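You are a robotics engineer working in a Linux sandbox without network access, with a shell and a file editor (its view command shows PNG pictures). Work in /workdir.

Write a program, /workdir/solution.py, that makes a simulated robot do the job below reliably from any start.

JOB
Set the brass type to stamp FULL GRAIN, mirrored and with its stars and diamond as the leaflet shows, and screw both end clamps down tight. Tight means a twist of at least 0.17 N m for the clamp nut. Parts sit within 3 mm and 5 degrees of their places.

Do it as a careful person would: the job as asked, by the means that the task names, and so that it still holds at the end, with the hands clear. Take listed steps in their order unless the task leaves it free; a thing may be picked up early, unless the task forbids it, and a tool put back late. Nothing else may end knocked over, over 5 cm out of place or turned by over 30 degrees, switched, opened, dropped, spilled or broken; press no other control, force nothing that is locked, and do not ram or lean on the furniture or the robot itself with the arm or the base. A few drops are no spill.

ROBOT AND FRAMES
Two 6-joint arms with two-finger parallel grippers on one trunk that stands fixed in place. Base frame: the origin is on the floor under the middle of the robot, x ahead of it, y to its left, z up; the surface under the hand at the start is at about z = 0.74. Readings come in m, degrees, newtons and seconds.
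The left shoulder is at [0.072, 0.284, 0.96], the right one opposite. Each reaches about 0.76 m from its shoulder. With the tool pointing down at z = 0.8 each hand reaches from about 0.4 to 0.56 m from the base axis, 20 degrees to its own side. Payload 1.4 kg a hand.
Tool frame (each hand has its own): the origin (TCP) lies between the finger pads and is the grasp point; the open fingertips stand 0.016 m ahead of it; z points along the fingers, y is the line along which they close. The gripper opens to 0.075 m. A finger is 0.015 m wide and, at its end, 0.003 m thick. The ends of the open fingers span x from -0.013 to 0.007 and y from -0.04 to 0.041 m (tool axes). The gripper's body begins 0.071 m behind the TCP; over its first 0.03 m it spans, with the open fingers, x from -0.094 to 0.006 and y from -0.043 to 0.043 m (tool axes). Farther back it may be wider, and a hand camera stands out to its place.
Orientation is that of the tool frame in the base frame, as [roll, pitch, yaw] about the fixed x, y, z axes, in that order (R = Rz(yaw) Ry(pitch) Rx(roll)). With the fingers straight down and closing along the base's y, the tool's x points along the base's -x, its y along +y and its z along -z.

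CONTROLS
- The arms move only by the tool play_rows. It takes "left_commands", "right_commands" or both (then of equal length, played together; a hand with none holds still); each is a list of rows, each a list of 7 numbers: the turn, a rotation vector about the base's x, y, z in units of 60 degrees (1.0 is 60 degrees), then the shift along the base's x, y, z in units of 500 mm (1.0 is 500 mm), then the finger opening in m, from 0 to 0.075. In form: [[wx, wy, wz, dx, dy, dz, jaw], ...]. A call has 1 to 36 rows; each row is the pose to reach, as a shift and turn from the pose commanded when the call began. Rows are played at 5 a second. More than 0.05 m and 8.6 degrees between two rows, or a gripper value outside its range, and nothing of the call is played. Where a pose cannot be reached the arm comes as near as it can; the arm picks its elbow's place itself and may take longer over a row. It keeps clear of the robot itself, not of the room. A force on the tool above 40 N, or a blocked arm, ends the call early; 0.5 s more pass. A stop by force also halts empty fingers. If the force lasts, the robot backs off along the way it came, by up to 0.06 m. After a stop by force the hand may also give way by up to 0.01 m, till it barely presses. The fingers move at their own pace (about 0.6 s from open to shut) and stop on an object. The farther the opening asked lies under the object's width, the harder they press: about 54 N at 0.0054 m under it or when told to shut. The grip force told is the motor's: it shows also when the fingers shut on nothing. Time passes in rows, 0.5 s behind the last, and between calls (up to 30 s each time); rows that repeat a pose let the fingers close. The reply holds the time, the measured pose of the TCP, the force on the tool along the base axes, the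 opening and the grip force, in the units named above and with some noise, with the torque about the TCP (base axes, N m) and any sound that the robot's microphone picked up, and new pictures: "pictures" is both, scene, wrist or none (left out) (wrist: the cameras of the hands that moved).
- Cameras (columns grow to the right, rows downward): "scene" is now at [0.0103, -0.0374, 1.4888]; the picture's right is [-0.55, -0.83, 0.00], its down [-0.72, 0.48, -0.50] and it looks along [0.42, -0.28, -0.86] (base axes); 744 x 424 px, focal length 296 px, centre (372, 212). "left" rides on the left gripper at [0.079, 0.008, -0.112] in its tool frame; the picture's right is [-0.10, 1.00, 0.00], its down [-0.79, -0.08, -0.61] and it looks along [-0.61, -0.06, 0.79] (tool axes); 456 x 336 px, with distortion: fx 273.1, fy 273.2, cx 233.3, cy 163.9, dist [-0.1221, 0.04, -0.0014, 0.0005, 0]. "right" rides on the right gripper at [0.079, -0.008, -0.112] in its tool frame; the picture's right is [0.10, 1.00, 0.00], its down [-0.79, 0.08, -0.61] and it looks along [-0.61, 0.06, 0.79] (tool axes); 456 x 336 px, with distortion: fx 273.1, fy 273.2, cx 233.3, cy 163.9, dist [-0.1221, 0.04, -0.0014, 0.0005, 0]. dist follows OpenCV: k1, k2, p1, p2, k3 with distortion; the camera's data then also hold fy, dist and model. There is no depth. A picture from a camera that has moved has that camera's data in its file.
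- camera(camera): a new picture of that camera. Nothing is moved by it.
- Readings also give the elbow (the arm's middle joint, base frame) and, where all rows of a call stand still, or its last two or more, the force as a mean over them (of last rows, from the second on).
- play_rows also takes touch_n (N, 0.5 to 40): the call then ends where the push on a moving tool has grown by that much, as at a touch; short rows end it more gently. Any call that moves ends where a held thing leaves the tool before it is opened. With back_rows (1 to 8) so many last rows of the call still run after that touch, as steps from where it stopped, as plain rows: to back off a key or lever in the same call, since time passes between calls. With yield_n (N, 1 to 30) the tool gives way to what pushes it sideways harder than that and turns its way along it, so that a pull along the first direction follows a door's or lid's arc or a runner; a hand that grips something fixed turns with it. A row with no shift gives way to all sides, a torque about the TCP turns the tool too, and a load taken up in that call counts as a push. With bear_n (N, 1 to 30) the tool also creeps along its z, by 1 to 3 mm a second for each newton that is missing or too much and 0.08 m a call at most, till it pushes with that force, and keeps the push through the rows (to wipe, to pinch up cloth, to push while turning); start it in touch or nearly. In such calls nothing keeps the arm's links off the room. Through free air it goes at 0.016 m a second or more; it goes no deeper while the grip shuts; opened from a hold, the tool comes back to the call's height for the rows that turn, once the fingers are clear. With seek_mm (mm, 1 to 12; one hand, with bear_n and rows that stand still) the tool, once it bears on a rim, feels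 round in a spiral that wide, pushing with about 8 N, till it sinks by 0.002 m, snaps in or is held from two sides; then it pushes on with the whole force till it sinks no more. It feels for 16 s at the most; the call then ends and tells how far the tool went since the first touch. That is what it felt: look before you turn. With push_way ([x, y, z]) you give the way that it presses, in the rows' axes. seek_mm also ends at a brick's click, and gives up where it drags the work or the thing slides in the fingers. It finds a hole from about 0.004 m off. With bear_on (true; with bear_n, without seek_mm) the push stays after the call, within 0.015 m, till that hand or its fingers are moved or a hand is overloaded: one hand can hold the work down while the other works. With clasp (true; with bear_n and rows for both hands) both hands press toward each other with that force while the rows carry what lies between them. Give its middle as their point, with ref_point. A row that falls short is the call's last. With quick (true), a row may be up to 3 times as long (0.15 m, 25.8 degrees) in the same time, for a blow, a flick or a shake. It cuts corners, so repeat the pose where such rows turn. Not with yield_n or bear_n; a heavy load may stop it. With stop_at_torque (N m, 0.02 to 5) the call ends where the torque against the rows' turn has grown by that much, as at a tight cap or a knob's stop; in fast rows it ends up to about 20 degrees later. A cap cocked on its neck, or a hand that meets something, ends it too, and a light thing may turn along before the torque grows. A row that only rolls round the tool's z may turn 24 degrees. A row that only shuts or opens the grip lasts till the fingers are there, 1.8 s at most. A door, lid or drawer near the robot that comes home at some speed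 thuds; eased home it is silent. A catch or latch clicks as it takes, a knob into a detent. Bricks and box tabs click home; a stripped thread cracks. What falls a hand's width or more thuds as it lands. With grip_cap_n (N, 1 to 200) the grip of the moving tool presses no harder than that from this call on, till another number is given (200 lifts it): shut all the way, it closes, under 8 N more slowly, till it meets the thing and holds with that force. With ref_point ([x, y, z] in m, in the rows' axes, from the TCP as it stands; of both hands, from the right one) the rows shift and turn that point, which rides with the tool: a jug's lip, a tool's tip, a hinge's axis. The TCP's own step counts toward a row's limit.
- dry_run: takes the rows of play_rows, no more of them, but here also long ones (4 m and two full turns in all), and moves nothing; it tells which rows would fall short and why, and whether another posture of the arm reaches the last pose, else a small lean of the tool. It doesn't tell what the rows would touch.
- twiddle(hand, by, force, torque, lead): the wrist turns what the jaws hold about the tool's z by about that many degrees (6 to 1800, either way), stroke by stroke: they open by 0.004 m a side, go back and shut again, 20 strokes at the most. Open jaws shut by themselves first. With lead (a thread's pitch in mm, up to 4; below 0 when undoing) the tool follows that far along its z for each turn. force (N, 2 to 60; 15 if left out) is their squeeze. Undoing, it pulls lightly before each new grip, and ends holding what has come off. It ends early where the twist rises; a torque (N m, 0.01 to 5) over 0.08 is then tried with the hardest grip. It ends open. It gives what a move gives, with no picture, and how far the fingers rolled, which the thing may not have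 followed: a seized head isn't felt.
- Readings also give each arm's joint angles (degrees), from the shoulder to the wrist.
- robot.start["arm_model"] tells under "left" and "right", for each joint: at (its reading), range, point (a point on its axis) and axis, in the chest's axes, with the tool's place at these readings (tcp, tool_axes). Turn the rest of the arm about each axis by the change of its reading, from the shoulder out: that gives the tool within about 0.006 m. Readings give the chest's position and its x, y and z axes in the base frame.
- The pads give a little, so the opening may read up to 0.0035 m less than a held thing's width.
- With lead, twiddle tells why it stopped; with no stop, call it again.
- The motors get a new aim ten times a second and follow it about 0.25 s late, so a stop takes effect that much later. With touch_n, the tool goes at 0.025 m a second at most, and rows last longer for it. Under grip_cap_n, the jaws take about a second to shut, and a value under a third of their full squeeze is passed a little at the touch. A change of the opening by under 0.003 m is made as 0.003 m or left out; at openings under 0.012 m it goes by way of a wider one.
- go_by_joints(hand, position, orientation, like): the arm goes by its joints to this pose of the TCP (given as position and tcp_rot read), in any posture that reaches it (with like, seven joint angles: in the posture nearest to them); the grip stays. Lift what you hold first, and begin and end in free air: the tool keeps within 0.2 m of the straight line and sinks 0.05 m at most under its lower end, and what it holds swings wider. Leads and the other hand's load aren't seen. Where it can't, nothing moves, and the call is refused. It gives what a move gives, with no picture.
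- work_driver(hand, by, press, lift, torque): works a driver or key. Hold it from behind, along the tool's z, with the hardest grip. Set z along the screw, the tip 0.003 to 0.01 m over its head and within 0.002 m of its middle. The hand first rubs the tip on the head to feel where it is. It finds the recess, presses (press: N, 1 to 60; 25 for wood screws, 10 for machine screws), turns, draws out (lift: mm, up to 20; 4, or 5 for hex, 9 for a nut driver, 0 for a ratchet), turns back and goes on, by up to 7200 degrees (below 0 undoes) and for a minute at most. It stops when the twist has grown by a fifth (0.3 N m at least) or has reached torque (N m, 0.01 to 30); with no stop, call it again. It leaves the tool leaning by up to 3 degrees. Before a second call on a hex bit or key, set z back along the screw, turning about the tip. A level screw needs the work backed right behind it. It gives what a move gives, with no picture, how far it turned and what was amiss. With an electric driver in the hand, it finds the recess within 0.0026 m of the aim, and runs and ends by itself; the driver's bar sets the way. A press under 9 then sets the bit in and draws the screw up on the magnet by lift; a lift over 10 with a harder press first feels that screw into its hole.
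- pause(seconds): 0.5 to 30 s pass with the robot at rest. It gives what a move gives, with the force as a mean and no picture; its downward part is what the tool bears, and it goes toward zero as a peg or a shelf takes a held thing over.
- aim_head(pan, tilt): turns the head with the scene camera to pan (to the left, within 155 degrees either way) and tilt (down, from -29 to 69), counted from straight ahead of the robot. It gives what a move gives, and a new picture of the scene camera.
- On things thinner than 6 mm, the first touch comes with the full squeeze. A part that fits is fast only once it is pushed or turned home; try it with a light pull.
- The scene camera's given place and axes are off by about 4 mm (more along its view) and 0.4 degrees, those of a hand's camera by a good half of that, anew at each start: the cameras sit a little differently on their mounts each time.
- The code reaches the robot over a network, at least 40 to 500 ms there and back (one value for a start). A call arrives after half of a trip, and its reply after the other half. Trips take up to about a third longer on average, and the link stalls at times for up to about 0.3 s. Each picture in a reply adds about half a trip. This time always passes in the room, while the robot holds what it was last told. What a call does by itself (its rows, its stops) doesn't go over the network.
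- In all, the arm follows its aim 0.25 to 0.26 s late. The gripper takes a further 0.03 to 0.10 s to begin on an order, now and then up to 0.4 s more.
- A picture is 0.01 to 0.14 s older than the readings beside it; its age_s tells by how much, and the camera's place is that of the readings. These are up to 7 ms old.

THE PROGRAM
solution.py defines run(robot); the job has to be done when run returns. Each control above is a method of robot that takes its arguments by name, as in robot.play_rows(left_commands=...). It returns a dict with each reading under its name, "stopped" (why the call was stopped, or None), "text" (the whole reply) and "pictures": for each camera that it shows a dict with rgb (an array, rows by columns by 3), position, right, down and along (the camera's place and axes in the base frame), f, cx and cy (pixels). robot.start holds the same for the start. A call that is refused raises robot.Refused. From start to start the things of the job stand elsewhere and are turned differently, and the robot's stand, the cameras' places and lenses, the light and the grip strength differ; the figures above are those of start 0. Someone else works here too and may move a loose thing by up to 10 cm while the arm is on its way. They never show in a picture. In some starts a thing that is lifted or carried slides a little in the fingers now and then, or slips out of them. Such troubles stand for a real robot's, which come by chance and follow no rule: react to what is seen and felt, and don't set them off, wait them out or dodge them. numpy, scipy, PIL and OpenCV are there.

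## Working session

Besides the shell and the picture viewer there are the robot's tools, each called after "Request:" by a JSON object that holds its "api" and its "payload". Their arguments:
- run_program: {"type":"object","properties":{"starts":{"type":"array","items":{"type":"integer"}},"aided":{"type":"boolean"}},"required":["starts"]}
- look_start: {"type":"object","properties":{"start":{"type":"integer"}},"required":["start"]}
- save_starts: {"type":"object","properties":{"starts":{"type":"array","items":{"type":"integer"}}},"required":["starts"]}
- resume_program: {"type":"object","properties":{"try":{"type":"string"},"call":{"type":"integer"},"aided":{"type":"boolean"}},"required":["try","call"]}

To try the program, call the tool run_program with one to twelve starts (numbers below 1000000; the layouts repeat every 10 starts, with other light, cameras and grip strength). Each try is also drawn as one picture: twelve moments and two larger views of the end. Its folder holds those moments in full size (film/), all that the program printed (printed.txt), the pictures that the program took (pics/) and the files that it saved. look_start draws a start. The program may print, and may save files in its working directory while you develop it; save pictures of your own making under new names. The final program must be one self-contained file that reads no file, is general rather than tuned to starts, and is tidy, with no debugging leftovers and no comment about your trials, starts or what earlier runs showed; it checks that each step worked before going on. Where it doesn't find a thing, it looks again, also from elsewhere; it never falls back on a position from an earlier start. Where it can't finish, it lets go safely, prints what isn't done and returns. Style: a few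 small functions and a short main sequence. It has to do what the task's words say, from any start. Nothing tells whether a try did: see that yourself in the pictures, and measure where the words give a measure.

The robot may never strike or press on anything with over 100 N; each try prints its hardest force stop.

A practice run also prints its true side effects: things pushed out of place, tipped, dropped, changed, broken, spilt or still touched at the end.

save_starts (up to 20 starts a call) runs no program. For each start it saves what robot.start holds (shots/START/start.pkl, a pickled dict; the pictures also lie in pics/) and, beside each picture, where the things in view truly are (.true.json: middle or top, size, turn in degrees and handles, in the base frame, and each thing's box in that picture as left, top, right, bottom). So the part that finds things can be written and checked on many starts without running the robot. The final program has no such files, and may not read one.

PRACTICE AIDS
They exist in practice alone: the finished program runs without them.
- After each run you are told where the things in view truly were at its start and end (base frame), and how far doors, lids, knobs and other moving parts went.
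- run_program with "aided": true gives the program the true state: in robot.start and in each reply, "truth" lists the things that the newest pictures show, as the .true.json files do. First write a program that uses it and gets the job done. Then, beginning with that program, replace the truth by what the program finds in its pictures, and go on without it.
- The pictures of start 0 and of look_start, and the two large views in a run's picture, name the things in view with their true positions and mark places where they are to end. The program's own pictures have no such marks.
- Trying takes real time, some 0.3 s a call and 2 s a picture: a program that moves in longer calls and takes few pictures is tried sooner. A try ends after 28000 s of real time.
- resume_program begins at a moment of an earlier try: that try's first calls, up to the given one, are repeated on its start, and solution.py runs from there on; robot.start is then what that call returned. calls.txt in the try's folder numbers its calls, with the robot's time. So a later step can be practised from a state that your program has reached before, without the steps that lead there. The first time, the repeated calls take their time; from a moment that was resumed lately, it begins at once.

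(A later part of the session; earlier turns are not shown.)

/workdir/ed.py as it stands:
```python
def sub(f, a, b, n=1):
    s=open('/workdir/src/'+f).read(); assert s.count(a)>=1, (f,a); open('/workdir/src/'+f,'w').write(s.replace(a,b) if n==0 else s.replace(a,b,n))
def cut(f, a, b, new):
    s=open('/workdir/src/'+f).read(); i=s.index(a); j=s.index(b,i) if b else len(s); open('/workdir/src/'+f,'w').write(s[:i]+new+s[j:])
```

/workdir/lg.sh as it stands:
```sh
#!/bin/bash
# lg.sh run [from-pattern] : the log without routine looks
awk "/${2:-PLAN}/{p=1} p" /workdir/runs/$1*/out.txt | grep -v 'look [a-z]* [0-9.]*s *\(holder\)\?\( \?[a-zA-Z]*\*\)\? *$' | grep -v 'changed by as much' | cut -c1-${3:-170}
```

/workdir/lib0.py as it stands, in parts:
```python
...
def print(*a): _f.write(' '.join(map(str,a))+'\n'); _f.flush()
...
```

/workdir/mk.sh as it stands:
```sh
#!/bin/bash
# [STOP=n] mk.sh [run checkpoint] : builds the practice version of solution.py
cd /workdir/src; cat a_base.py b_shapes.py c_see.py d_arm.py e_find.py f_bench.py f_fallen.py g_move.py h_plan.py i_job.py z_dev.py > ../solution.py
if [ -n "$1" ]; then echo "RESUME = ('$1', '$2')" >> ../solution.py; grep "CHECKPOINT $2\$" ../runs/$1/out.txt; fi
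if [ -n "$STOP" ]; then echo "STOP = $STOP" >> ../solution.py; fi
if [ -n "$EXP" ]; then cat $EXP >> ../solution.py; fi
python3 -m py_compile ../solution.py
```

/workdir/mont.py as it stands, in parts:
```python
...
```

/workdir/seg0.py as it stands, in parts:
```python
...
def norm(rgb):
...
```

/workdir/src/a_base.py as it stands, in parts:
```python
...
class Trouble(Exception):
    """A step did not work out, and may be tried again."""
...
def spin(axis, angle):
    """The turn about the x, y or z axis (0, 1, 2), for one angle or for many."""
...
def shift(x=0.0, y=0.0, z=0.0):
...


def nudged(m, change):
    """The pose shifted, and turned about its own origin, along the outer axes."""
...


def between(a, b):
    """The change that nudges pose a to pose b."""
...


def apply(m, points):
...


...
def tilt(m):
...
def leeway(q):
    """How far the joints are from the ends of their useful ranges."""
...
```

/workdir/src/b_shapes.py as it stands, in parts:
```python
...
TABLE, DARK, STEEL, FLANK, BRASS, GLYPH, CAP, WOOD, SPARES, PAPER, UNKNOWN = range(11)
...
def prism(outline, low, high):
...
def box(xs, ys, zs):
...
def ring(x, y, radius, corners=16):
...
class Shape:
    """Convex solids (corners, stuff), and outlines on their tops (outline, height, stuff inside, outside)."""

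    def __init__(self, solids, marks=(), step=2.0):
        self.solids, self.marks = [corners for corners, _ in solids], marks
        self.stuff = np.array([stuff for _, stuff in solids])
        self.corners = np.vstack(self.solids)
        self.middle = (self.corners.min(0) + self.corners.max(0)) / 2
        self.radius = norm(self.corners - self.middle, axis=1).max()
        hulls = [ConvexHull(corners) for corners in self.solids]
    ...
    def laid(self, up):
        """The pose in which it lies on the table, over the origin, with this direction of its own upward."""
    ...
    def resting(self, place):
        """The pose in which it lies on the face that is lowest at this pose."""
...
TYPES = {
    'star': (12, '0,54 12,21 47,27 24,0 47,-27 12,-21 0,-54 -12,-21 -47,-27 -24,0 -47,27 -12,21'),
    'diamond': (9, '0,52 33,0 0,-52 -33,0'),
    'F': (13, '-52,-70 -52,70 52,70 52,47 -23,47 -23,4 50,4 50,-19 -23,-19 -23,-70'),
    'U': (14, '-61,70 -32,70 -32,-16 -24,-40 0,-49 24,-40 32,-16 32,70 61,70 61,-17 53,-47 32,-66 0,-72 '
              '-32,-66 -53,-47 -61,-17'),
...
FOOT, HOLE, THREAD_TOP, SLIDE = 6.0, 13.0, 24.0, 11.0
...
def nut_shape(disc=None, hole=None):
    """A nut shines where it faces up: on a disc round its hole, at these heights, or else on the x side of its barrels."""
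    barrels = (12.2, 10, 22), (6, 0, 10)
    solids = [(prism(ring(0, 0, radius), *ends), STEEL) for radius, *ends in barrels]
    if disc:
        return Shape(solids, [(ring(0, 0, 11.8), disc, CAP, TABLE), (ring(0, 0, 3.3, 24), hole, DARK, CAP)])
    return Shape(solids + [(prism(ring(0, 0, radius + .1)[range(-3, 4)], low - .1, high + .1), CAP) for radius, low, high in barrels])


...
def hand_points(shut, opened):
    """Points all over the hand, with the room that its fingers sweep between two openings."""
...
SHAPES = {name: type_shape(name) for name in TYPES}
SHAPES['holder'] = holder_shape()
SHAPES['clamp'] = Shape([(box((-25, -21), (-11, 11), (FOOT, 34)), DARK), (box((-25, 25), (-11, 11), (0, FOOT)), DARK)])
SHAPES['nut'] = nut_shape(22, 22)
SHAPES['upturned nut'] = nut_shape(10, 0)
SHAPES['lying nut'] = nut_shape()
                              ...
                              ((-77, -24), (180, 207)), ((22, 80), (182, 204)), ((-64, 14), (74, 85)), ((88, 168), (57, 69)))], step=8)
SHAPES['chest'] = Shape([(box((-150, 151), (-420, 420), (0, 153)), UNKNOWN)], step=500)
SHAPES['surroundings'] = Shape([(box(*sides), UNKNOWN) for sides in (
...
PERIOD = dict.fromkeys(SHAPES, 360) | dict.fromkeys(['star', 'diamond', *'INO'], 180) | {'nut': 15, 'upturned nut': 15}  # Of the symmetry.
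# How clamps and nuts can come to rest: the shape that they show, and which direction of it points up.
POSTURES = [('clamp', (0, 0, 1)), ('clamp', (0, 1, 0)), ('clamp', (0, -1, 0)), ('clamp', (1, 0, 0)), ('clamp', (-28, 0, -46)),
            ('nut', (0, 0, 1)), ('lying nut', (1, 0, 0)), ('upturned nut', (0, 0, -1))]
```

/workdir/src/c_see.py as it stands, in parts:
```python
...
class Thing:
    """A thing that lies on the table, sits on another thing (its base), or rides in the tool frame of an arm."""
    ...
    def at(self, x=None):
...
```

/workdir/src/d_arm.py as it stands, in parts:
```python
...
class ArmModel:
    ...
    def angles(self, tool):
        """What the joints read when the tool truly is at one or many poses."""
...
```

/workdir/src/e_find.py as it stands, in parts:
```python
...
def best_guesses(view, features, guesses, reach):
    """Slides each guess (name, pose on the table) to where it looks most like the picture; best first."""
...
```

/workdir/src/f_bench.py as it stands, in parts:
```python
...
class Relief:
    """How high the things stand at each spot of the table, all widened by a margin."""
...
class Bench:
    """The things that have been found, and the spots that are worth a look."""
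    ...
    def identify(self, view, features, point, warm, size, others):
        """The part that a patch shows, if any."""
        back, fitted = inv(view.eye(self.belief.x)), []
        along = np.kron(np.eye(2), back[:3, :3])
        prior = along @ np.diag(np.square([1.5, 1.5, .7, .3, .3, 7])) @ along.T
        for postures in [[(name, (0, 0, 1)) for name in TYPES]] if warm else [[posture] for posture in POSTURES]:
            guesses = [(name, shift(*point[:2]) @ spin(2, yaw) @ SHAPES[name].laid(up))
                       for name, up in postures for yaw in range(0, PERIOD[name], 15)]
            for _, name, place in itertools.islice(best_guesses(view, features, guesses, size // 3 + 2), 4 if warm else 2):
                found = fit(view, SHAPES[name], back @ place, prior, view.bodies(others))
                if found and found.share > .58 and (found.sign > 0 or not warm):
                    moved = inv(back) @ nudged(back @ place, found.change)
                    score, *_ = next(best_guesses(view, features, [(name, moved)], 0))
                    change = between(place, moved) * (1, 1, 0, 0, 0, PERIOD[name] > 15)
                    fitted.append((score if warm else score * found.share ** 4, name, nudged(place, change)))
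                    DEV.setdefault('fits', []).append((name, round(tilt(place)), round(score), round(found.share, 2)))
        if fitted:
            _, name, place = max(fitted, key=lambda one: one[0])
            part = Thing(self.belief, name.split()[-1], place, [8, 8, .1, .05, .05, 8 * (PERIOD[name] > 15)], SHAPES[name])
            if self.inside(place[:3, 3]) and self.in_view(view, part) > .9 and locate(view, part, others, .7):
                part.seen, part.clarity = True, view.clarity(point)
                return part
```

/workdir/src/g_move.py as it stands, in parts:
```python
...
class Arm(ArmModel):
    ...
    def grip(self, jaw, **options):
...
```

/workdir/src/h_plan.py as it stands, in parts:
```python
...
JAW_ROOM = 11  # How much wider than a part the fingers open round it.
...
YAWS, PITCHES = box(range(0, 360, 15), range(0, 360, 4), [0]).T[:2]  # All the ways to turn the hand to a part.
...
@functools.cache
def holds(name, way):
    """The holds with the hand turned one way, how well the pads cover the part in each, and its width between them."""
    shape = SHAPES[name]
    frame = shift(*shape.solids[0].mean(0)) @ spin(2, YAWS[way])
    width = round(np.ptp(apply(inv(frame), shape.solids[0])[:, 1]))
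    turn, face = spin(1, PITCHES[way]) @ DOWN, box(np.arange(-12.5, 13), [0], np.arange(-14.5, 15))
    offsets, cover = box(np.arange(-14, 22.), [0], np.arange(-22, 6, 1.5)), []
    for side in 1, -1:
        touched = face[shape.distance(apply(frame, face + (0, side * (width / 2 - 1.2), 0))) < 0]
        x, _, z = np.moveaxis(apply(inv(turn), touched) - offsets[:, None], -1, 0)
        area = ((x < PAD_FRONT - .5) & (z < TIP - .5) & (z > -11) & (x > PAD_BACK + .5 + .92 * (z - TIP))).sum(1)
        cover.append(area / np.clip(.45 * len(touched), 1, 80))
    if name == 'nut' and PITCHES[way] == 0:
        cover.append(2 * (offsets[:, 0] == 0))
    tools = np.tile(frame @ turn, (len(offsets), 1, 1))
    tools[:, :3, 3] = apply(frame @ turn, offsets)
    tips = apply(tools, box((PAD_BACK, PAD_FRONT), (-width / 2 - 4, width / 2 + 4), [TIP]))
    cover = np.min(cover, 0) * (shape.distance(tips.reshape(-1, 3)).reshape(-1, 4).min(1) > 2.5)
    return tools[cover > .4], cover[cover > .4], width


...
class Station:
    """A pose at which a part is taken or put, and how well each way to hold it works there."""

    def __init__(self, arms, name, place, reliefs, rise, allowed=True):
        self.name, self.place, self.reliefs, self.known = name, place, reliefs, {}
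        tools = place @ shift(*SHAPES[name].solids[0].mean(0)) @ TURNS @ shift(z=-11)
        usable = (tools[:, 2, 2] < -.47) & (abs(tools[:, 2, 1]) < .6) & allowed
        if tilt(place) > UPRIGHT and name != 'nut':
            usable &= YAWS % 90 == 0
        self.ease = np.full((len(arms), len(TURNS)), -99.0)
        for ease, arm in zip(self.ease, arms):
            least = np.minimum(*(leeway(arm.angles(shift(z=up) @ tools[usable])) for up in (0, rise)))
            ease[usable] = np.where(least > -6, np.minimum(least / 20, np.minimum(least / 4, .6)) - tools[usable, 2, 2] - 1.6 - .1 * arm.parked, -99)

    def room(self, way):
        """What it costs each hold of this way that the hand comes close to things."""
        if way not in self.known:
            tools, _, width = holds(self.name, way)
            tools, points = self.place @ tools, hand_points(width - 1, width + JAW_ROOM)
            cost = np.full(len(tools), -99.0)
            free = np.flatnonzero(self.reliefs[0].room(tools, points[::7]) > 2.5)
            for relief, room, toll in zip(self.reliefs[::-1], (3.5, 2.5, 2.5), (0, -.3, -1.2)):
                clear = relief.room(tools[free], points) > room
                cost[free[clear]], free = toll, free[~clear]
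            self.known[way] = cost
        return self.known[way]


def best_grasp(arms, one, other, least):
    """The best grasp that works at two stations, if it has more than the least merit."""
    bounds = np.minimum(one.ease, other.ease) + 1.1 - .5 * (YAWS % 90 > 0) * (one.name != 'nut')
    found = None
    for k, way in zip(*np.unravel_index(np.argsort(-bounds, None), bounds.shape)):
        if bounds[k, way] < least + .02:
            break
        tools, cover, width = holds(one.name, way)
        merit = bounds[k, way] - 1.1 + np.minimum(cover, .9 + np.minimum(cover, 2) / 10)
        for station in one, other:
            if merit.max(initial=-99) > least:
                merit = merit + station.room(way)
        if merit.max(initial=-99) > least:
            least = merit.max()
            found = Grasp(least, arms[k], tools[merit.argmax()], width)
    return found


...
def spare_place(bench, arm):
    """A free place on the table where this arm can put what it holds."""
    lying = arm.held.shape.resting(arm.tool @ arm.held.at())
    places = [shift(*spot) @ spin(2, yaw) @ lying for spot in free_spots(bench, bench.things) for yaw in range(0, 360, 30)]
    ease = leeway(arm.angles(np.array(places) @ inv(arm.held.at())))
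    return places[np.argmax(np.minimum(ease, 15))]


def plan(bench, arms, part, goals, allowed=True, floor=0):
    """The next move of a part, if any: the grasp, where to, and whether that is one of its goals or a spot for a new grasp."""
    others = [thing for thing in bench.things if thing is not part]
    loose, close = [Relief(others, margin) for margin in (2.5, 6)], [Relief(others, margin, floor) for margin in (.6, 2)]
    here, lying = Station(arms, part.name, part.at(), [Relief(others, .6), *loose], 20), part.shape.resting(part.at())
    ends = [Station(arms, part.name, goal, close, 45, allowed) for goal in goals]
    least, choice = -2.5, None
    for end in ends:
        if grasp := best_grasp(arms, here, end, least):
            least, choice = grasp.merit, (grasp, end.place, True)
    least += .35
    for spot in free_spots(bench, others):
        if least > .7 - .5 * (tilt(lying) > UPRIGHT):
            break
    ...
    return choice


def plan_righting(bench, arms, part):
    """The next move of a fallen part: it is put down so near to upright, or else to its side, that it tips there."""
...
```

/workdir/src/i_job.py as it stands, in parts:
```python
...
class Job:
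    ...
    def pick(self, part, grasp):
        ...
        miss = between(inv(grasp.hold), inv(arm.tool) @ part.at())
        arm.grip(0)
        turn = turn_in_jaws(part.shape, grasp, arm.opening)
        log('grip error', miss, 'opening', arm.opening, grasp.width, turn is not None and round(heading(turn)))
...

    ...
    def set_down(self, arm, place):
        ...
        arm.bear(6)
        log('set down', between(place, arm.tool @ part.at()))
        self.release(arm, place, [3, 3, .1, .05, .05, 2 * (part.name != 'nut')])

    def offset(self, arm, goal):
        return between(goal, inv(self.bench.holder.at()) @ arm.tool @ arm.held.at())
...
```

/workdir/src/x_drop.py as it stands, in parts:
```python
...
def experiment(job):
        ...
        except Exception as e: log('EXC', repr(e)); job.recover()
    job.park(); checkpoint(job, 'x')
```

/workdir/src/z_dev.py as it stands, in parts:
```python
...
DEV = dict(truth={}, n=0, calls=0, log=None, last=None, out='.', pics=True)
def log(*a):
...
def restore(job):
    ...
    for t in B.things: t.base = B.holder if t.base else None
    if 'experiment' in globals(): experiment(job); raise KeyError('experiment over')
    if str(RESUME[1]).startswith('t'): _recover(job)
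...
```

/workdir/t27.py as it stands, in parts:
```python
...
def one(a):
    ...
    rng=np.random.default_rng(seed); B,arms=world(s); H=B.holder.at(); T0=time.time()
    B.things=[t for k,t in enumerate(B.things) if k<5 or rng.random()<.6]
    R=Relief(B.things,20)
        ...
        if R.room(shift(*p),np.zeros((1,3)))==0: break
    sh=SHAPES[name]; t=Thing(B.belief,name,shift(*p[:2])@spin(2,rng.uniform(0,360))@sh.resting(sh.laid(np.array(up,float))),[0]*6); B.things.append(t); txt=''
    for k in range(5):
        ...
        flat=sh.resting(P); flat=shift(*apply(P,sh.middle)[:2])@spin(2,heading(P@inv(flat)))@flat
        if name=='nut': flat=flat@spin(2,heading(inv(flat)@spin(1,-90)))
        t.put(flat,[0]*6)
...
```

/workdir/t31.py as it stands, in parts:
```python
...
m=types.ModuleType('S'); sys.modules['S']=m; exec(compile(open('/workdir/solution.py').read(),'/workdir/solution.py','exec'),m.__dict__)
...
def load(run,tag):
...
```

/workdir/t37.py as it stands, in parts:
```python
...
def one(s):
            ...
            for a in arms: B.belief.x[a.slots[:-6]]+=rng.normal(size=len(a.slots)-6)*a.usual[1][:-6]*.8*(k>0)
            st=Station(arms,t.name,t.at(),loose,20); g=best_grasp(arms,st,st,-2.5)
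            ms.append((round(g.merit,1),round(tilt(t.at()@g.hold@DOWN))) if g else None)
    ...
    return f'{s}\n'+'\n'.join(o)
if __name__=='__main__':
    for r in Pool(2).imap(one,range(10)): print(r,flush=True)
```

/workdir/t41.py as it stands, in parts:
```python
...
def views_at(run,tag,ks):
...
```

```bash
cd /workdir && cat > /tmp/e.py <<'E'
from ed import *
sub('f_bench.py','''                    score, *_ = next(best_guesses(view, features, [(name, moved)], 0))
                    change = between(place, moved) * (1, 1, 0, 0, 0, PERIOD[name] > 15)
                    fitted.append((score if warm else score * found.share ** 4, name, nudged(place, change)))
                    DEV.setdefault('fits', []).append((name, round(tilt(place)), round(score), round(found.share, 2)))
''','''                    score = next(best_guesses(view, features, [(name, moved)], 0))[0] if warm else found.share + .03 * place[2, 2]
                    fitted.append((score, name, nudged(place, between(place, moved) * (1, 1, 0, 0, 0, PERIOD[name] > 15))))
''')
sub('b_shapes.py','box((-150, 151), (-420, 420), (0, 153))','box((-150, 162), (-420, 420), (0, 160))')
sub('i_job.py','''        log('set down', between(place, arm.tool @ part.at()))
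''','''        log('set down', between(place, arm.tool @ part.at()))
        if between(place, arm.tool @ part.at())[2] > 8:
            raise Trouble(f'the {part.name} does not get down to the table')
''')
sub('i_job.py','''        arm.grip(0)
        turn =''','''        if norm(miss[:3]) > 6:
            raise Trouble(f'the hand does not get to the {name}')
        arm.grip(0)
        turn =''')
sub('h_plan.py','''    ease = leeway(arm.angles(np.array(places) @ inv(arm.held.at())))
    return places[np.argmax(np.minimum(ease, 15))]
''','''    tools = np.array(places) @ inv(arm.held.at())
    room = Relief(bench.things, 6).room(tools, hand_points(arm.opening, arm.opening + JAW_ROOM))
    return places[np.argmax(np.minimum(leeway(arm.angles(tools)), 15) + 5 * np.minimum(room, 0))]
''')
E
python3 /tmp/e.py; ./mk.sh 042_start34 x; timeout 500 python3 t18.py all | grep '^[04] '
```

```text
[636] CHECKPOINT x
0 16s star:r0(1.0) F:r0(1.1)r-4(1.0) U:r0(1.1)r-4(1.0) L:r8(0.9) L:r0(1.0) diamond:r12(0.5) G:r0(1.0) R:r0(1.0) A:r0(1.1)r-4(1.0) I:r12(0.3) N:r0(1.0) star:r8(0.9) clamp:r12(1.1)r-4(0.4) clamp:r24(0.8)r0(0.7) nut:r20(1.0)r0(1.1) r30@0 nut:r0(1.1) r30@0
4 14s star:r0(1.0) F:r0(1.1)r0(1.0) U:r0(1.1)r0(1.0) L:r0(1.1)r0(1.0) L:r0(1.0) diamond:r0(0.6) G:r0(1.0) R:r0(1.0) A:r0(1.0) I:r-8s30(0.6)r0(0.5) N:r0(1.0) star:r-20(0.7)r0(1.0) clamp:r36(0.9)r-4(0.4) clamp:r0(0.7) nut:r0(1.1) r30@0 nut:r0(1.1) r30@0
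```

Request:
{"api": "resume_program", "payload": {"try": "042_start34", "call": 636, "aided": true}}

```text
start 34: the program ran to its end; ended at 2070 s after 284 calls; force stops 5, the hardest at 46 N; side effects: none; picture: runs/043_start34/film.png
truly, at the start (base frame, m): star type middle [0.085, -0.542, 0.752], turned 28.0 degrees; letter u type middle [0.354, -0.408, 0.752], turned -67.0 degrees; letter l type middle [0.354, -0.194, 0.752], turned -22.0 degrees; letter l type middle [0.243, -0.213, 0.752], turned 112.0 degrees; diamond type middle [0.359, -0.516, 0.752], turned 163.0 degrees; letter g type middle [0.428, -0.475, 0.752], turned 60.0 degrees; letter r type middle [0.564, -0.356, 0.752], turned -86.0 degrees; letter a type middle [0.284, -0.299, 0.752], turned -139.0 degrees; letter i type middle [0.231, -0.33, 0.752], turned 40.0 degrees; star type middle [0.223, -0.166, 0.752], turned 174.0 degrees; end clamp middle [0.656, -0.111, 0.757], turned 43.0 degrees; end clamp middle [0.445, -0.354, 0.757], turned -3.0 degrees; clamp nut middle [0.5, -0.294, 0.751], turned -175.0 degrees; clamp nut middle [0.51, -0.098, 0.751], turned 47.0 degrees; letter o type middle [0.19, -0.401, 0.761], turned -133.0 degrees; letter e type middle [0.28, -0.485, 0.761], turned -133.0 degrees
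truly, at the end (base frame, m): star type middle [0.456, -0.208, 0.758], turned 11.0 degrees; letter f type middle [0.282, -0.342, 0.762], turned -18.0 degrees; letter u type middle [0.338, -0.327, 0.786], turned -135.0 degrees; letter l type middle [0.366, -0.298, 0.781], turned 107.0 degrees; letter l type middle [0.347, -0.317, 0.786], turned -135.0 degrees; diamond type middle [0.392, -0.272, 0.786], turned -135.0 degrees; letter g type middle [0.401, -0.264, 0.786], turned -135.0 degrees; letter r type middle [0.412, -0.253, 0.786], turned -135.0 degrees; letter a type middle [0.423, -0.242, 0.786], turned -135.0 degrees; letter i type middle [0.432, -0.233, 0.786], turned 45.0 degrees; letter n type middle [0.44, -0.225, 0.786], turned 45.0 degrees; star type middle [0.316, -0.348, 0.758], turned -155.0 degrees; end clamp middle [0.463, -0.202, 0.781], turned 45.0 degrees; end clamp middle [0.315, -0.351, 0.781], turned -137.0 degrees; clamp nut middle [0.301, -0.221, 0.753], turned -15.0 degrees; clamp nut middle [0.51, -0.098, 0.751], turned 47.0 degrees
Not set in the holder: nut, nut; the nut is not where it was.
```

```bash
cd /workdir && ./lg.sh 043_start34 . 150 | grep -v '^ \|stroke\|align\|look' | head -70
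```

```text
[636] CHECKPOINT 12
[636] TROUBLE no hand can move the clamp
[636] CHECKPOINT t636
[676] PLAN clamp right merit 0.87 width 4 tilt 38 40 [-23.    13.37  21.56] [  21.58 -100.9     2.09    8.36   11.    104.41]
[680] TROUBLE the clamp is not where it was
[680] CHECKPOINT t680
[687] PLAN clamp right merit -0.89 width 22 tilt 4 4 [-15.79   0.    37.04] final
[698] grip error [-0.21  0.63 -0.   -0.06  0.01 -0.18] opening 20.9 22 0
[700] in hand True [ 0.06  0.53  0.17 -0.23  0.03 -0.84]
[716] down [ 0.27  0.    0.44 -0.06  0.24  0.04] [0.8, 1.2, 1.4]
[719] placed None [ 0. -0.  0. -0.  0.  0.]
[719] CHECKPOINT 13
[719] PLAN clamp right merit 0.72 width 22 tilt 32 32 [-26.02   0.    21.06] [  25.   -100.     -0.23    0.06   -0.07 -165.13]
[728] grip error [ 0.41  0.28  0.28 -0.06 -0.03  0.2 ] opening 21.3 22 0
[730] in hand True [-0.73  0.08 -0.49  0.16  0.24 -0.22]
[736] set down [ 2.4   3.56  2.23  1.11 -1.08  0.54]
[739] PLAN clamp right merit 0.29 width 22 tilt 0 0 [-17.    0.   37.5] final
[748] grip error [-0.28 -0.1   0.37 -0.01  0.01 -0.01] opening 20.9 22 0
[750] in hand True [ 0.35  0.33  0.43 -0.09  0.24 -0.49]
[768] down [-0.34 -0.52 -1.08  0.02 -0.02  0.05] [-2.3, 0.1, 3.5]
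[771] placed None [ 0.  0.  0.  0. -0. -0.]
[771] CHECKPOINT 14
[771] PLAN nut right merit 0.90 width 24 tilt 18 11 [12.53 -3.36 17.27] [  15.45 -105.46   11.76 -108.94  -17.94 -103.42]
[783] grip error [-0.12  0.71  0.15  0.13 -0.13 -0.03] opening 23.900000000000002 24 0
[785] in hand True [-0.58  0.46 -0.4   0.02 -0.    0.07]
[791] set down [ 0.36  1.77  0.83  0.54 -0.13 -0.05]
[799] PLAN nut right merit 0.85 width 24 tilt 38 40 [ 9.06  0.   23.08] [  22.84 -100.57    1.06  -17.22   -2.36 -164.29]
[803] TROUBLE the nut is not where it was
[803] CHECKPOINT t803
[808] PLAN nut right merit 0.85 width 24 tilt 38 40 [ 9.06  0.   23.08] [  22.84 -100.57    1.07  -17.21   -2.37 -164.28]
[810] TROUBLE the nut is not where it was
[810] CHECKPOINT t810
[815] PLAN nut right merit 0.85 width 24 tilt 38 40 [ 9.06  0.   23.08] [  22.84 -100.57    1.08  -17.21   -2.38 -164.28]
[817] TROUBLE the nut is not where it was
[817] CHECKPOINT t817
[822] PLAN nut right merit 0.85 width 24 tilt 38 40 [ 9.06  0.   23.08] [  22.84 -100.57    1.09  -17.22   -2.39 -164.26]
[824] TROUBLE the nut is not where it was
[824] CHECKPOINT t824
[857] PLAN nut right merit 0.85 width 24 tilt 38 40 [ 9.06  0.   23.08] [  22.84 -100.57    1.1   -17.22   -2.4  -164.26]
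[859] TROUBLE the nut is not where it was
[859] CHECKPOINT t859
[864] PLAN nut right merit 0.85 width 24 tilt 38 40 [ 9.06  0.   23.08] [  22.84 -100.57    1.1   -17.22   -2.4  -164.28]
[866] TROUBLE the nut is not where it was
[866] CHECKPOINT t866
[871] PLAN nut right merit 0.85 width 24 tilt 38 40 [ 9.06  0.   23.08] [  22.84 -100.57    1.1   -17.22   -2.4  -164.28]
[873] TROUBLE the nut is not where it was
[873] CHECKPOINT t873
[907] PLAN nut right merit 0.82 width 24 tilt 38 40 [ 9.06  0.   23.08] [  22.84 -100.58    1.11  -17.22   -2.41 -164.23]
[909] TROUBLE the nut is not where it was
[909] CHECKPOINT t909
[914] PLAN nut right merit 0.85 width 24 tilt 38 40 [ 9.06  0.   23.08] [  22.84 -100.58    1.11  -17.22   -2.41 -164.23]
[916] TROUBLE the nut is not where it was
[916] HOPELESS the nut is not where it was
[916] CHECKPOINT t916
```

```bash
cd /workdir && sed -n '1,3p;425,436p' runs/042_start34/calls.txt | cut -c1-150; wc -l runs/042_start34/calls.txt runs/043_start34/calls.txt; grep -n -i 'stop' runs/043_start34/calls.txt | cut -c1-200 | head; python3 mont.py v/a.png 3 0.6 $(ls runs/043_start34/o06[3-5]*.jpg | head -4) runs/043_start34/o0{678,680,799,803,808}.jpg
```

```text
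1 2.1 s play_rows
2 5.6 s play_rows
3 5.7 s camera
425 909.1 s play_rows
426 910.8 s play_rows
427 912.2 s play_rows
428 914.3 s play_rows
429 915.7 s play_rows
430 915.8 s camera
431 922.1 s play_rows
432 922.9 s play_rows
433 923.0 s camera
434 930.4 s play_rows
435 933.8 s play_rows
436 933.9 s camera
  636 runs/042_start34/calls.txt
  920 runs/043_start34/calls.txt
 1556 total[ WARN:0@0.023] global loadsave.cpp:275 findDecoder imread_('runs/043_start34/o0678.jpg'): can't open/read file: check file path/integrity
Traceback (most recent call last):
  File "/workdir/mont.py", line 15, in <module>
    mont(sys.argv[4:],sys.argv[1],int(sys.argv[2]),float(sys.argv[3]))
    ~~~~^^^^^^^^^^^^^^^^^^^^^^^^^^^^^^^^^^^^^^^^^^^^^^^^^^^^^^^^^^^^^^
  File "/workdir/mont.py", line 4, in mont
    ims=[cv2.resize(i,None,fx=scale,fy=scale,interpolation=cv2.INTER_CUBIC if scale>1 else cv2.INTER_AREA) for i in ims]
         ~~~~~~~~~~^^^^^^^^^^^^^^^^^^^^^^^^^^^^^^^^^^^^^^^^^^^^^^^^^^^^^^^^^^^^^^^^^^^^^^^^^^^^^^^^^^^^^^^
cv2.error: OpenCV(4.12.0) /io/opencv/modules/imgproc/src/resize.cpp:4208: error: (-215:Assertion failed) !ssize.empty() in function 'resize'
```

View /workdir/v/a.png

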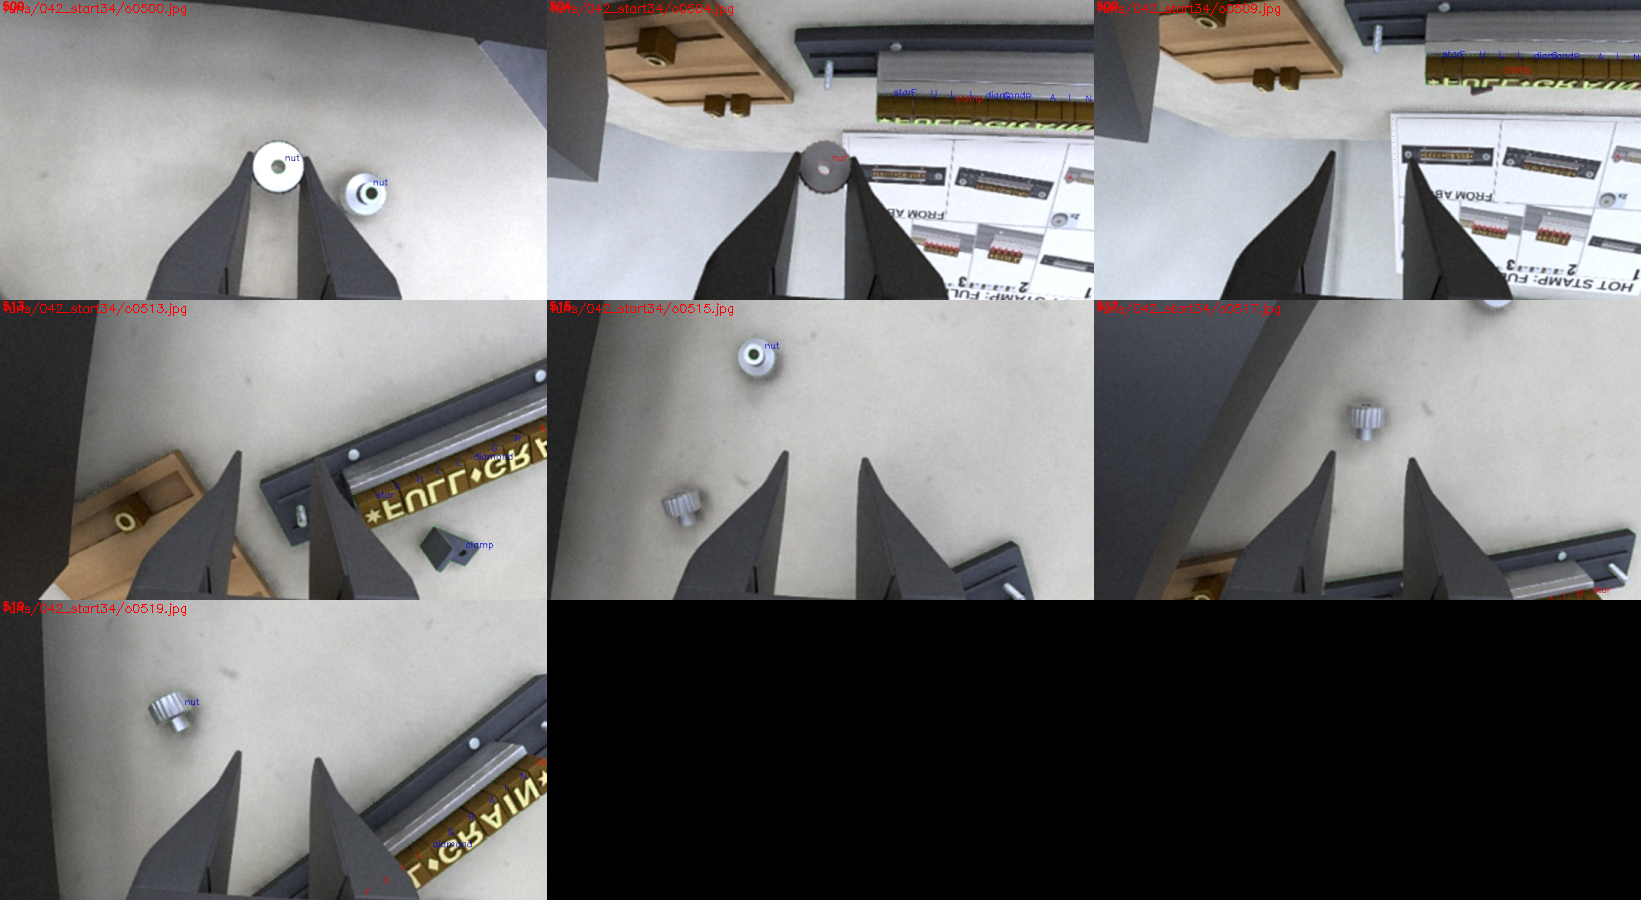

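```bash
cd /workdir && python3 mont.py v/a.png 3 0.6 $(ls runs/043_start34/o06[3-5]*.jpg | head -3) runs/043_start34/o0{799,803,806,808,810,815}.jpg 2>&1 | tail -1; ls runs/043_start34/o0{79,80,81}*.jpg | tr '\n' ' '; python3 - <<'E'
import pickle
a=pickle.load(open('/workdir/runs/042_start34/calls.pkl','rb')); b=pickle.load(open('/workdir/runs/043_start34/calls.pkl','rb'))
print(a[-1][2]['right_position'],a[-1][2]['time'],b[0][2]['right_position'],b[0][2]['time'])
E
```

```text
runs/043_start34/o0794.jpg runs/043_start34/o0797.jpg runs/043_start34/o0799.jpg runs/043_start34/o0803.jpg runs/043_start34/o0806.jpg runs/043_start34/o0808.jpg runs/043_start34/o0810.jpg runs/043_start34/o0813.jpg runs/043_start34/o0815.jpg runs/043_start34/o0817.jpg [0.2245, -0.4026, 0.9885] 1400.0 [0.4525, -0.3873, 0.8803] 1391.3
```

View /workdir/v/a.png

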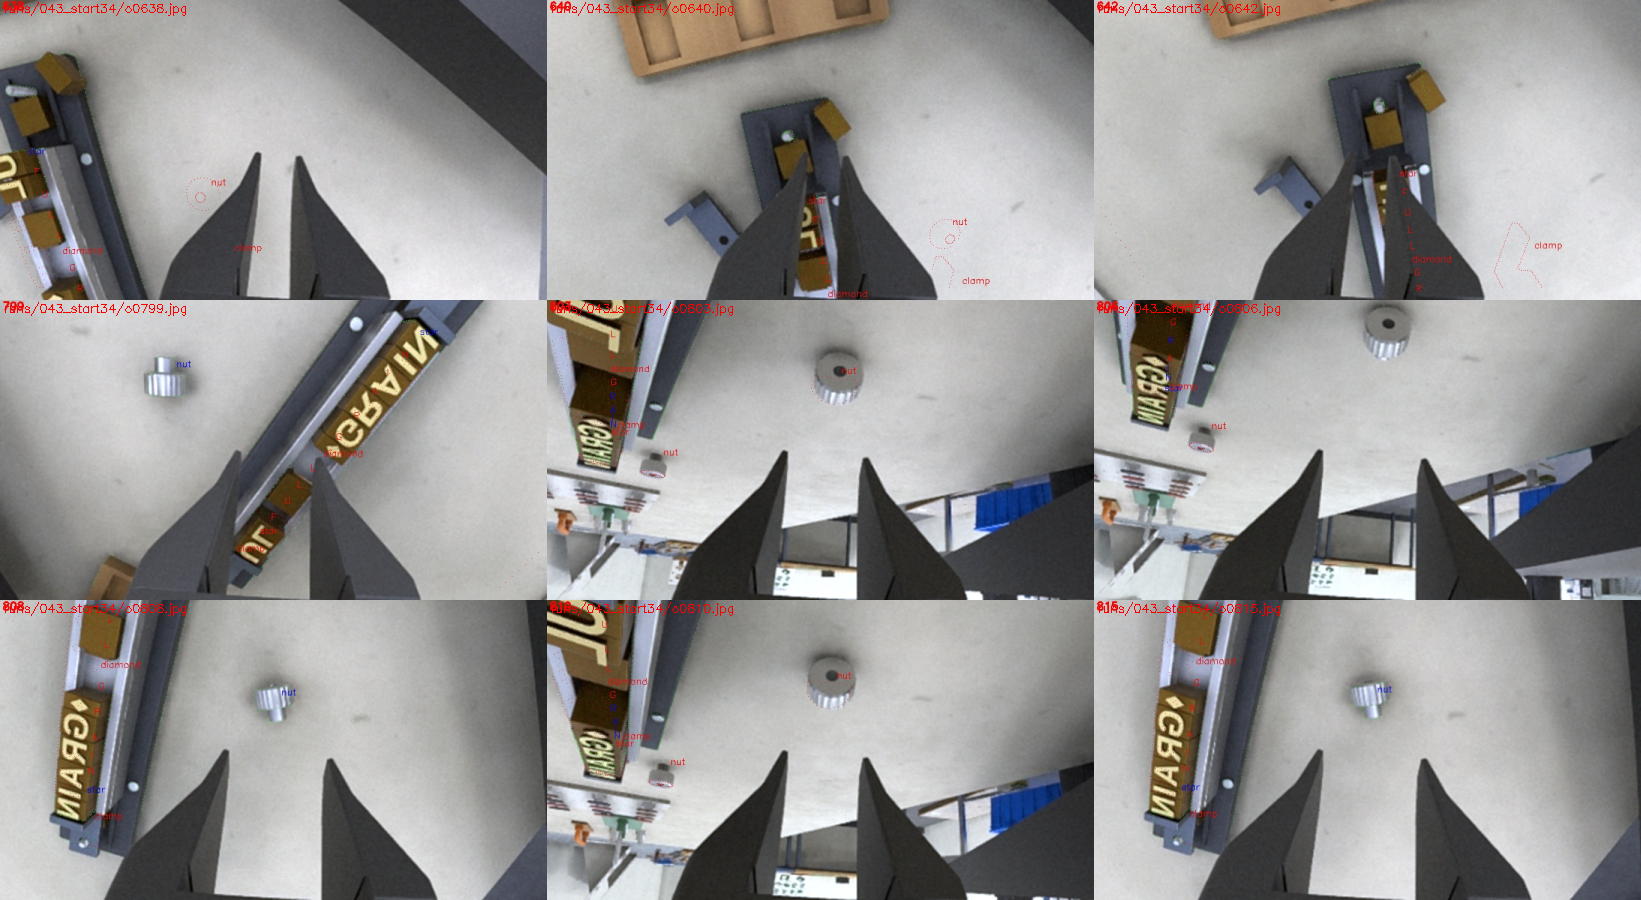

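```bash
cd /workdir && cat > t44.py <<'E'
import sys,time
from t41 import *
from mont import mont
def variant(n,holes):
    barrels = (12.2, 10, 22), (6, 0, 10)
    solids = [(prism(ring(0, 0, radius), *ends), STEEL) for radius, *ends in barrels]
    solids+=[(prism(np.vstack([ring(0,0,r)[[k,k+1]] for r in (radius+.2,radius-.3)]), low - .1, high + .1), CAP) for radius, low, high in barrels for k in range(-n,n)]
    return Shape(solids,[(ring(0,0,3.3,24),z,DARK,STEEL) for z in (0,22)] if holes else [])
V={'old':SHAPES['lying nut'],'2':variant(2,1),'3':variant(3,1),'2n':variant(2,0)}
idf=Bench.identify; lo=m.locate; last=[None]
def f(self,view,features,point,warm,size,others):
    if warm or norm(point[:2]-where)>25: return None
    o=[]
    for k,s in V.items():
        SHAPES['lying nut']=s; sh=[]; ft=m.fit
        def g(view,shape,*a):
            r=ft(view,shape,*a)
            if shape is s and r: sh.append(round(r.share,2))
            return r
        m.fit=g; x,c=self.belief.x.copy(),self.belief.cov.copy(); r=idf(self,view,features,point,warm,size,others); m.fit=ft
        o.append(f"{k}:{max(sh,default=0)} "+(f"{round(tilt(r.at()))}@{np.int32(apply(r.at(),r.shape.middle)[:2])}{round(np.degrees(np.arctan2(*r.at()[1::-1,2])))}" if r else '-'))
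        self.belief.x[:len(x)]=x; self.belief.cov[:len(x),:len(x)]=c
    print(' | '.join(f'{a:28}' for a in o))
Bench.identify=f
ob=Bench.observe
def o(self,view):
    self.things=[t for t in self.things if t.name not in('clamp','nut') or t.base]; ob(self,view)
Bench.observe=o
for run,tag,ks,where in ('041_start34','t484',[474,476,478,480,484],(300,-222)),('043_start34','t803',[799,803,808,810],(300,-221)),('042_start34','t464',[515,517,519,522,524,527],(225,-270)):
    print(run); ks=[k for k in ks if os.path.exists(f'runs/{run}/o{k:04d}.jpg')]
    for B,v in views_at(run,tag,ks): pass
E
python3 t44.py; cat > t45.py <<'E'
from t31 import *
job,calls=load('042_start34','x') if 0 else (None,None)
import t41
calls=pickle.load(open('runs/042_start34/calls.pkl','rb'))
class R: start=calls[-1][2]; Refused=RuntimeError
m.RESUME=('042_start34','x'); m.DEV['log']=sys.stdout; job=Job(R); restore(job); B=job.bench
for t in B.things:
    if t.name in('clamp','nut'):
        r=plan_righting(B,job.able,t); print(t.name,t.at()[:3,3],t.at()[2,:3],r and (r[0].merit,tilt(r[1])))
E
python3 t45.py
```

```text
041_start34
old:0.82 90@[ 300 -223]119   | 2:0.74 90@[ 302 -221]124     | 3:0.75 90@[ 301 -222]121     | 2n:0.83 90@[ 302 -221]124   
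old:0.75 90@[ 303 -221]121   | 2:0.82 90@[ 304 -220]118     | 3:0.71 90@[ 303 -221]121     | 2n:0.8 90@[ 304 -220]118    
old:0.48 -                   | 2:0.79 90@[ 302 -221]128     | 3:0.67 -                     | 2n:0.71 90@[ 303 -220]122   
old:0.54 -                   | 2:0.75 90@[ 300 -221]122     | 3:0.69 -                     | 2n:0.66 -                   
old:0.45 -                   | 2:0.67 -                     | 3:0.55 -                     | 2n:0.63 -                   
043_start34
old:0.83 90@[ 307 -218]-104  | 2:0.83 90@[ 306 -218]-105    | 3:0.7 -                      | 2n:0.84 90@[ 306 -218]-104  
old:0.52 -                   | 2:0.79 90@[ 306 -217]-107    | 3:0.71 90@[ 307 -218]-116    | 2n:0.74 90@[ 307 -216]-114  
old:0.73 90@[ 306 -218]-106  | 2:0.67 -                     | 3:0.64 -                     | 2n:0.73 90@[ 304 -217]-105  
old:0.44 -                   | 2:0.78 90@[ 305 -217]-101    | 3:0.66 -                     | 2n:0.77 90@[ 306 -215]-106  
042_start34
nut [241.21 -97.84 761.97] [-0.  0. -1.] (np.float64(0.6709226032551717), np.float64(102.0))
nut [ 305.46 -223.88  762.07] [-0.  0. -1.] (np.float64(0.19936153466628453), np.float64(102.0))
clamp [ 236.08 -210.3   764.98] [ 1. -0. -0.] None
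clamp [ 346.72 -199.21  751.  ] [-0.  1. -0.] (np.float64(0.7660444431189782), np.float64(11.999999999999988))
```

```bash
cd /workdir && cat > /tmp/e.py <<'E'
from ed import *
sub('b_shapes.py','''    return Shape(solids + [(prism(ring(0, 0, radius + .1)[range(-3, 4)], low - .1, high + .1), CAP) for radius, low, high in barrels])
''','''    return Shape(solids + [(prism([ring(0, 0, radius + out)[k + i] for out in (.2, -.3) for i in (0, 1)], low - .1, high + .1), CAP)
                           for radius, low, high in barrels for k in range(-2, 2)])
''')
sub('b_shapes.py','''SHAPES['clamp'] = Shape([(box((-25, -21), (-11, 11), (FOOT, 34)), DARK), (box((-25, 25), (-11, 11), (0, FOOT)), DARK)])
''','''SHAPES['clamp'] = Shape([(box((-25, -21), (-11, 11), (FOOT, 34)), DARK), (box((-25, 25), (-11, 11), (0, FOOT)), DARK)])
SHAPES['upturned clamp'] = Shape([(solid, DARK) for solid in SHAPES['clamp'].solids[::-1]])
''')
sub('b_shapes.py',"""('clamp', (1, 0, 0)), ('clamp', (-28, 0, -46)),
            ('nut',""","""('upturned clamp', (1, 0, 0)),
            ('upturned clamp', (-28, 0, -46)), ('nut',""")
sub('b_shapes.py','''"""Convex solids (corners, stuff), and outlines on their tops (outline, height, stuff inside, outside)."""''','''"""Convex solids (corners, stuff), held by the first, and level outlines on them (outline, height, stuff inside, outside)."""''')
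sub('h_plan.py','''def holds(name, way):''','''def holds(shape, way):''')
sub('h_plan.py','''    shape = SHAPES[name]
    frame =''','''    frame =''')
sub('h_plan.py',"if name == 'nut' and PITCHES","if shape is SHAPES['nut'] and PITCHES")
sub('h_plan.py','''def __init__(self, arms, name, place, reliefs, rise, allowed=True):
        self.name, self.place, self.reliefs, self.known = name, place, reliefs, {}
        tools = place @ shift(*SHAPES[name].solids''','''def __init__(self, arms, part, place, reliefs, rise, allowed=True):
        self.part, self.place, self.reliefs, self.known = part, place, reliefs, {}
        tools = place @ shift(*part.shape.solids''')
sub('h_plan.py',"UPRIGHT and name != 'nut'","UPRIGHT and part.name != 'nut'")
sub('h_plan.py',"holds(self.name, way)","holds(self.part.shape, way)")
sub('h_plan.py',"(one.name != 'nut')","(one.part.name != 'nut')")
sub('h_plan.py',"holds(one.name, way)","holds(one.part.shape, way)")
sub('h_plan.py',"Station(arms, part.name,","Station(arms, part,",0)
E
python3 /tmp/e.py; ./mk.sh; sed -i 's/Station(arms,t.name,/Station(arms,t,/' t37.py
python3 - <<'E'
s=open('/workdir/t27.py').read()
s=s.replace("sh=SHAPES[name]; t=Thing(B.belief,name,shift(*p[:2])@spin(2,rng.uniform(0,360))@sh.resting(sh.laid(np.array(up,float))),[0]*6)","sh=SHAPES[name]; t=Thing(B.belief,name.split()[-1],shift(*p[:2])@spin(2,rng.uniform(0,360))@sh.resting(sh.laid(np.array(up,float))),[0]*6,sh)")
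s=s.replace("if name=='nut': flat","if t.name=='clamp': t.shape=SHAPES['clamp' if abs(flat[2,0])<.2 else 'upturned clamp']\n        if t.name=='nut': flat")
s=s.replace("if __name__","if len(sys.argv)>1: jobs=[(k%10,n,u,k) for k,(n,u) in enumerate([p for p in POSTURES if p[1][2]<1]*4)]\nif __name__")
s=s.replace("k<5 or rng.random()<.6","k<5 or (rng.random()<.6 and (len(sys.argv)<2 or t.name not in TYPES))")
open('/workdir/t27.py','w').write(s)
E
timeout 550 python3 t27.py c
```

```text
0 clamp (0, 1, 0) 7s r[-6,-6]->90(1.1) r[38,-40]->12(0.9)
1 clamp (0, -1, 0) 1s l[38,-40]->12(0.9)
2 upturned clamp (1, 0, 0) 1s r[42,-36]->12(0.6)
3 upturned clamp (-28, 0, -46) 2s r[41,-38]->70(0.9) r[6,6]->90(1.0) r[42,-36]->12(0.8)
4 lying nut (1, 0, 0) 3s r[39,-40]->12(0.8)
5 upturned nut (0, 0, -1) 4s l[-36,42]->102(0.8) r[38,-40]->12(0.9)
6 clamp (0, 1, 0) 1s r[38,-40]->12(0.9)
7 clamp (0, -1, 0) 6s r[6,6]->90(0.8) r[38,-40]->12(0.9)
8 upturned clamp (1, 0, 0) 1s r[-30,48]->12(0.5)
9 upturned clamp (-28, 0, -46) 1s l[41,-38]->70(0.9) l[-26,52]->12(0.2)
0 lying nut (1, 0, 0) 1s r[42,-37]->12(0.8)
1 upturned nut (0, 0, -1) 3s l[-36,42]->102(0.8) r[38,-40]->12(0.9)
2 clamp (0, 1, 0) 1s r[38,-40]->12(0.9)
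3 clamp (0, -1, 0) 0s l[38,-40]->12(0.9)
4 upturned clamp (1, 0, 0) 2s r[-22,-22]->90(0.9) r[42,-36]->12(0.8)
5 upturned clamp (-28, 0, -46) 4s l[-1,-1]->149(1.1) r[41,-38]->70(0.9) r[-26,52]->12(0.2)
6 lying nut (1, 0, 0) 2s r[38,-40]->12(-0.1)
7 upturned nut (0, 0, -1) 3s l[-36,42]->102(0.8) r[38,-40]->12(0.9)
8 clamp (0, 1, 0) 1s l[38,-40]->12(0.9)
9 clamp (0, -1, 0) 1s r[38,-40]->12(0.9)
0 upturned clamp (1, 0, 0) 1s r[-26,52]->12(0.3)
1 upturned clamp (-28, 0, -46) 1s r[41,-38]->70(0.9) r[-26,52]->12(0.2)
2 lying nut (1, 0, 0) 3s r[38,-40]->12(0.1)
3 upturned nut (0, 0, -1) 6s l[40,-38]->102(0.5) l[-16,-7]->90(0.9) r[38,-40]->12(0.9)
```

```bash
cd /workdir && sed -i "s/if 'experiment' in globals(): experiment(job); raise KeyError('experiment over')/if 'experiment' in globals() and not experiment(job): raise KeyError('experiment over')/" src/z_dev.py && sed -i "s/job.park(); checkpoint(job, 'x')/return True/" src/x_drop.py && EXP=x_drop.py ./mk.sh 040_start34 12
```

```text
[430] CHECKPOINT 12
```

Request:
{"api": "resume_program", "payload": {"try": "040_start34", "call": 430, "aided": true}}

```text
start 34: the program ran to its end; ended at 2251 s after 580 calls; force stops 0; side effects: none; picture: runs/044_start34/film.png
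truly, at the start (base frame, m): star type middle [0.085, -0.542, 0.752], turned 28.0 degrees; letter u type middle [0.354, -0.408, 0.752], turned -67.0 degrees; letter l type middle [0.354, -0.194, 0.752], turned -22.0 degrees; letter l type middle [0.243, -0.213, 0.752], turned 112.0 degrees; diamond type middle [0.359, -0.516, 0.752], turned 163.0 degrees; letter g type middle [0.428, -0.475, 0.752], turned 60.0 degrees; letter r type middle [0.564, -0.356, 0.752], turned -86.0 degrees; letter a type middle [0.284, -0.299, 0.752], turned -139.0 degrees; letter i type middle [0.231, -0.33, 0.752], turned 40.0 degrees; star type middle [0.223, -0.166, 0.752], turned 174.0 degrees; end clamp middle [0.656, -0.111, 0.757], turned 43.0 degrees; end clamp middle [0.445, -0.354, 0.757], turned -3.0 degrees; clamp nut middle [0.5, -0.294, 0.751], turned -175.0 degrees; clamp nut middle [0.51, -0.098, 0.751], turned 47.0 degrees; letter o type middle [0.19, -0.401, 0.761], turned -133.0 degrees; letter e type middle [0.28, -0.485, 0.761], turned -133.0 degrees
truly, at the end (base frame, m): star type middle [0.44, -0.225, 0.786], turned -135.0 degrees; letter f type middle [0.346, -0.318, 0.786], turned -135.0 degrees; letter u type middle [0.356, -0.309, 0.786], turned -135.0 degrees; letter l type middle [0.375, -0.29, 0.786], turned -135.0 degrees; letter l type middle [0.366, -0.299, 0.786], turned -135.0 degrees; diamond type middle [0.383, -0.282, 0.786], turned -135.0 degrees; letter g type middle [0.392, -0.273, 0.786], turned -135.0 degrees; letter r type middle [0.403, -0.263, 0.786], turned -135.0 degrees; letter a type middle [0.414, -0.251, 0.786], turned -135.0 degrees; letter i type middle [0.422, -0.242, 0.786], turned 45.0 degrees; letter n type middle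 [0.431, -0.234, 0.786], turned 45.0 degrees; star type middle [0.338, -0.328, 0.786], turned -135.0 degrees; end clamp middle [0.463, -0.202, 0.769], turned 45.0 degrees; end clamp middle [0.315, -0.35, 0.769], turned -136.0 degrees; clamp nut middle [0.306, -0.359, 0.769], turned 75.0 degrees; clamp nut middle [0.472, -0.193, 0.769], turned 89.0 degrees
```

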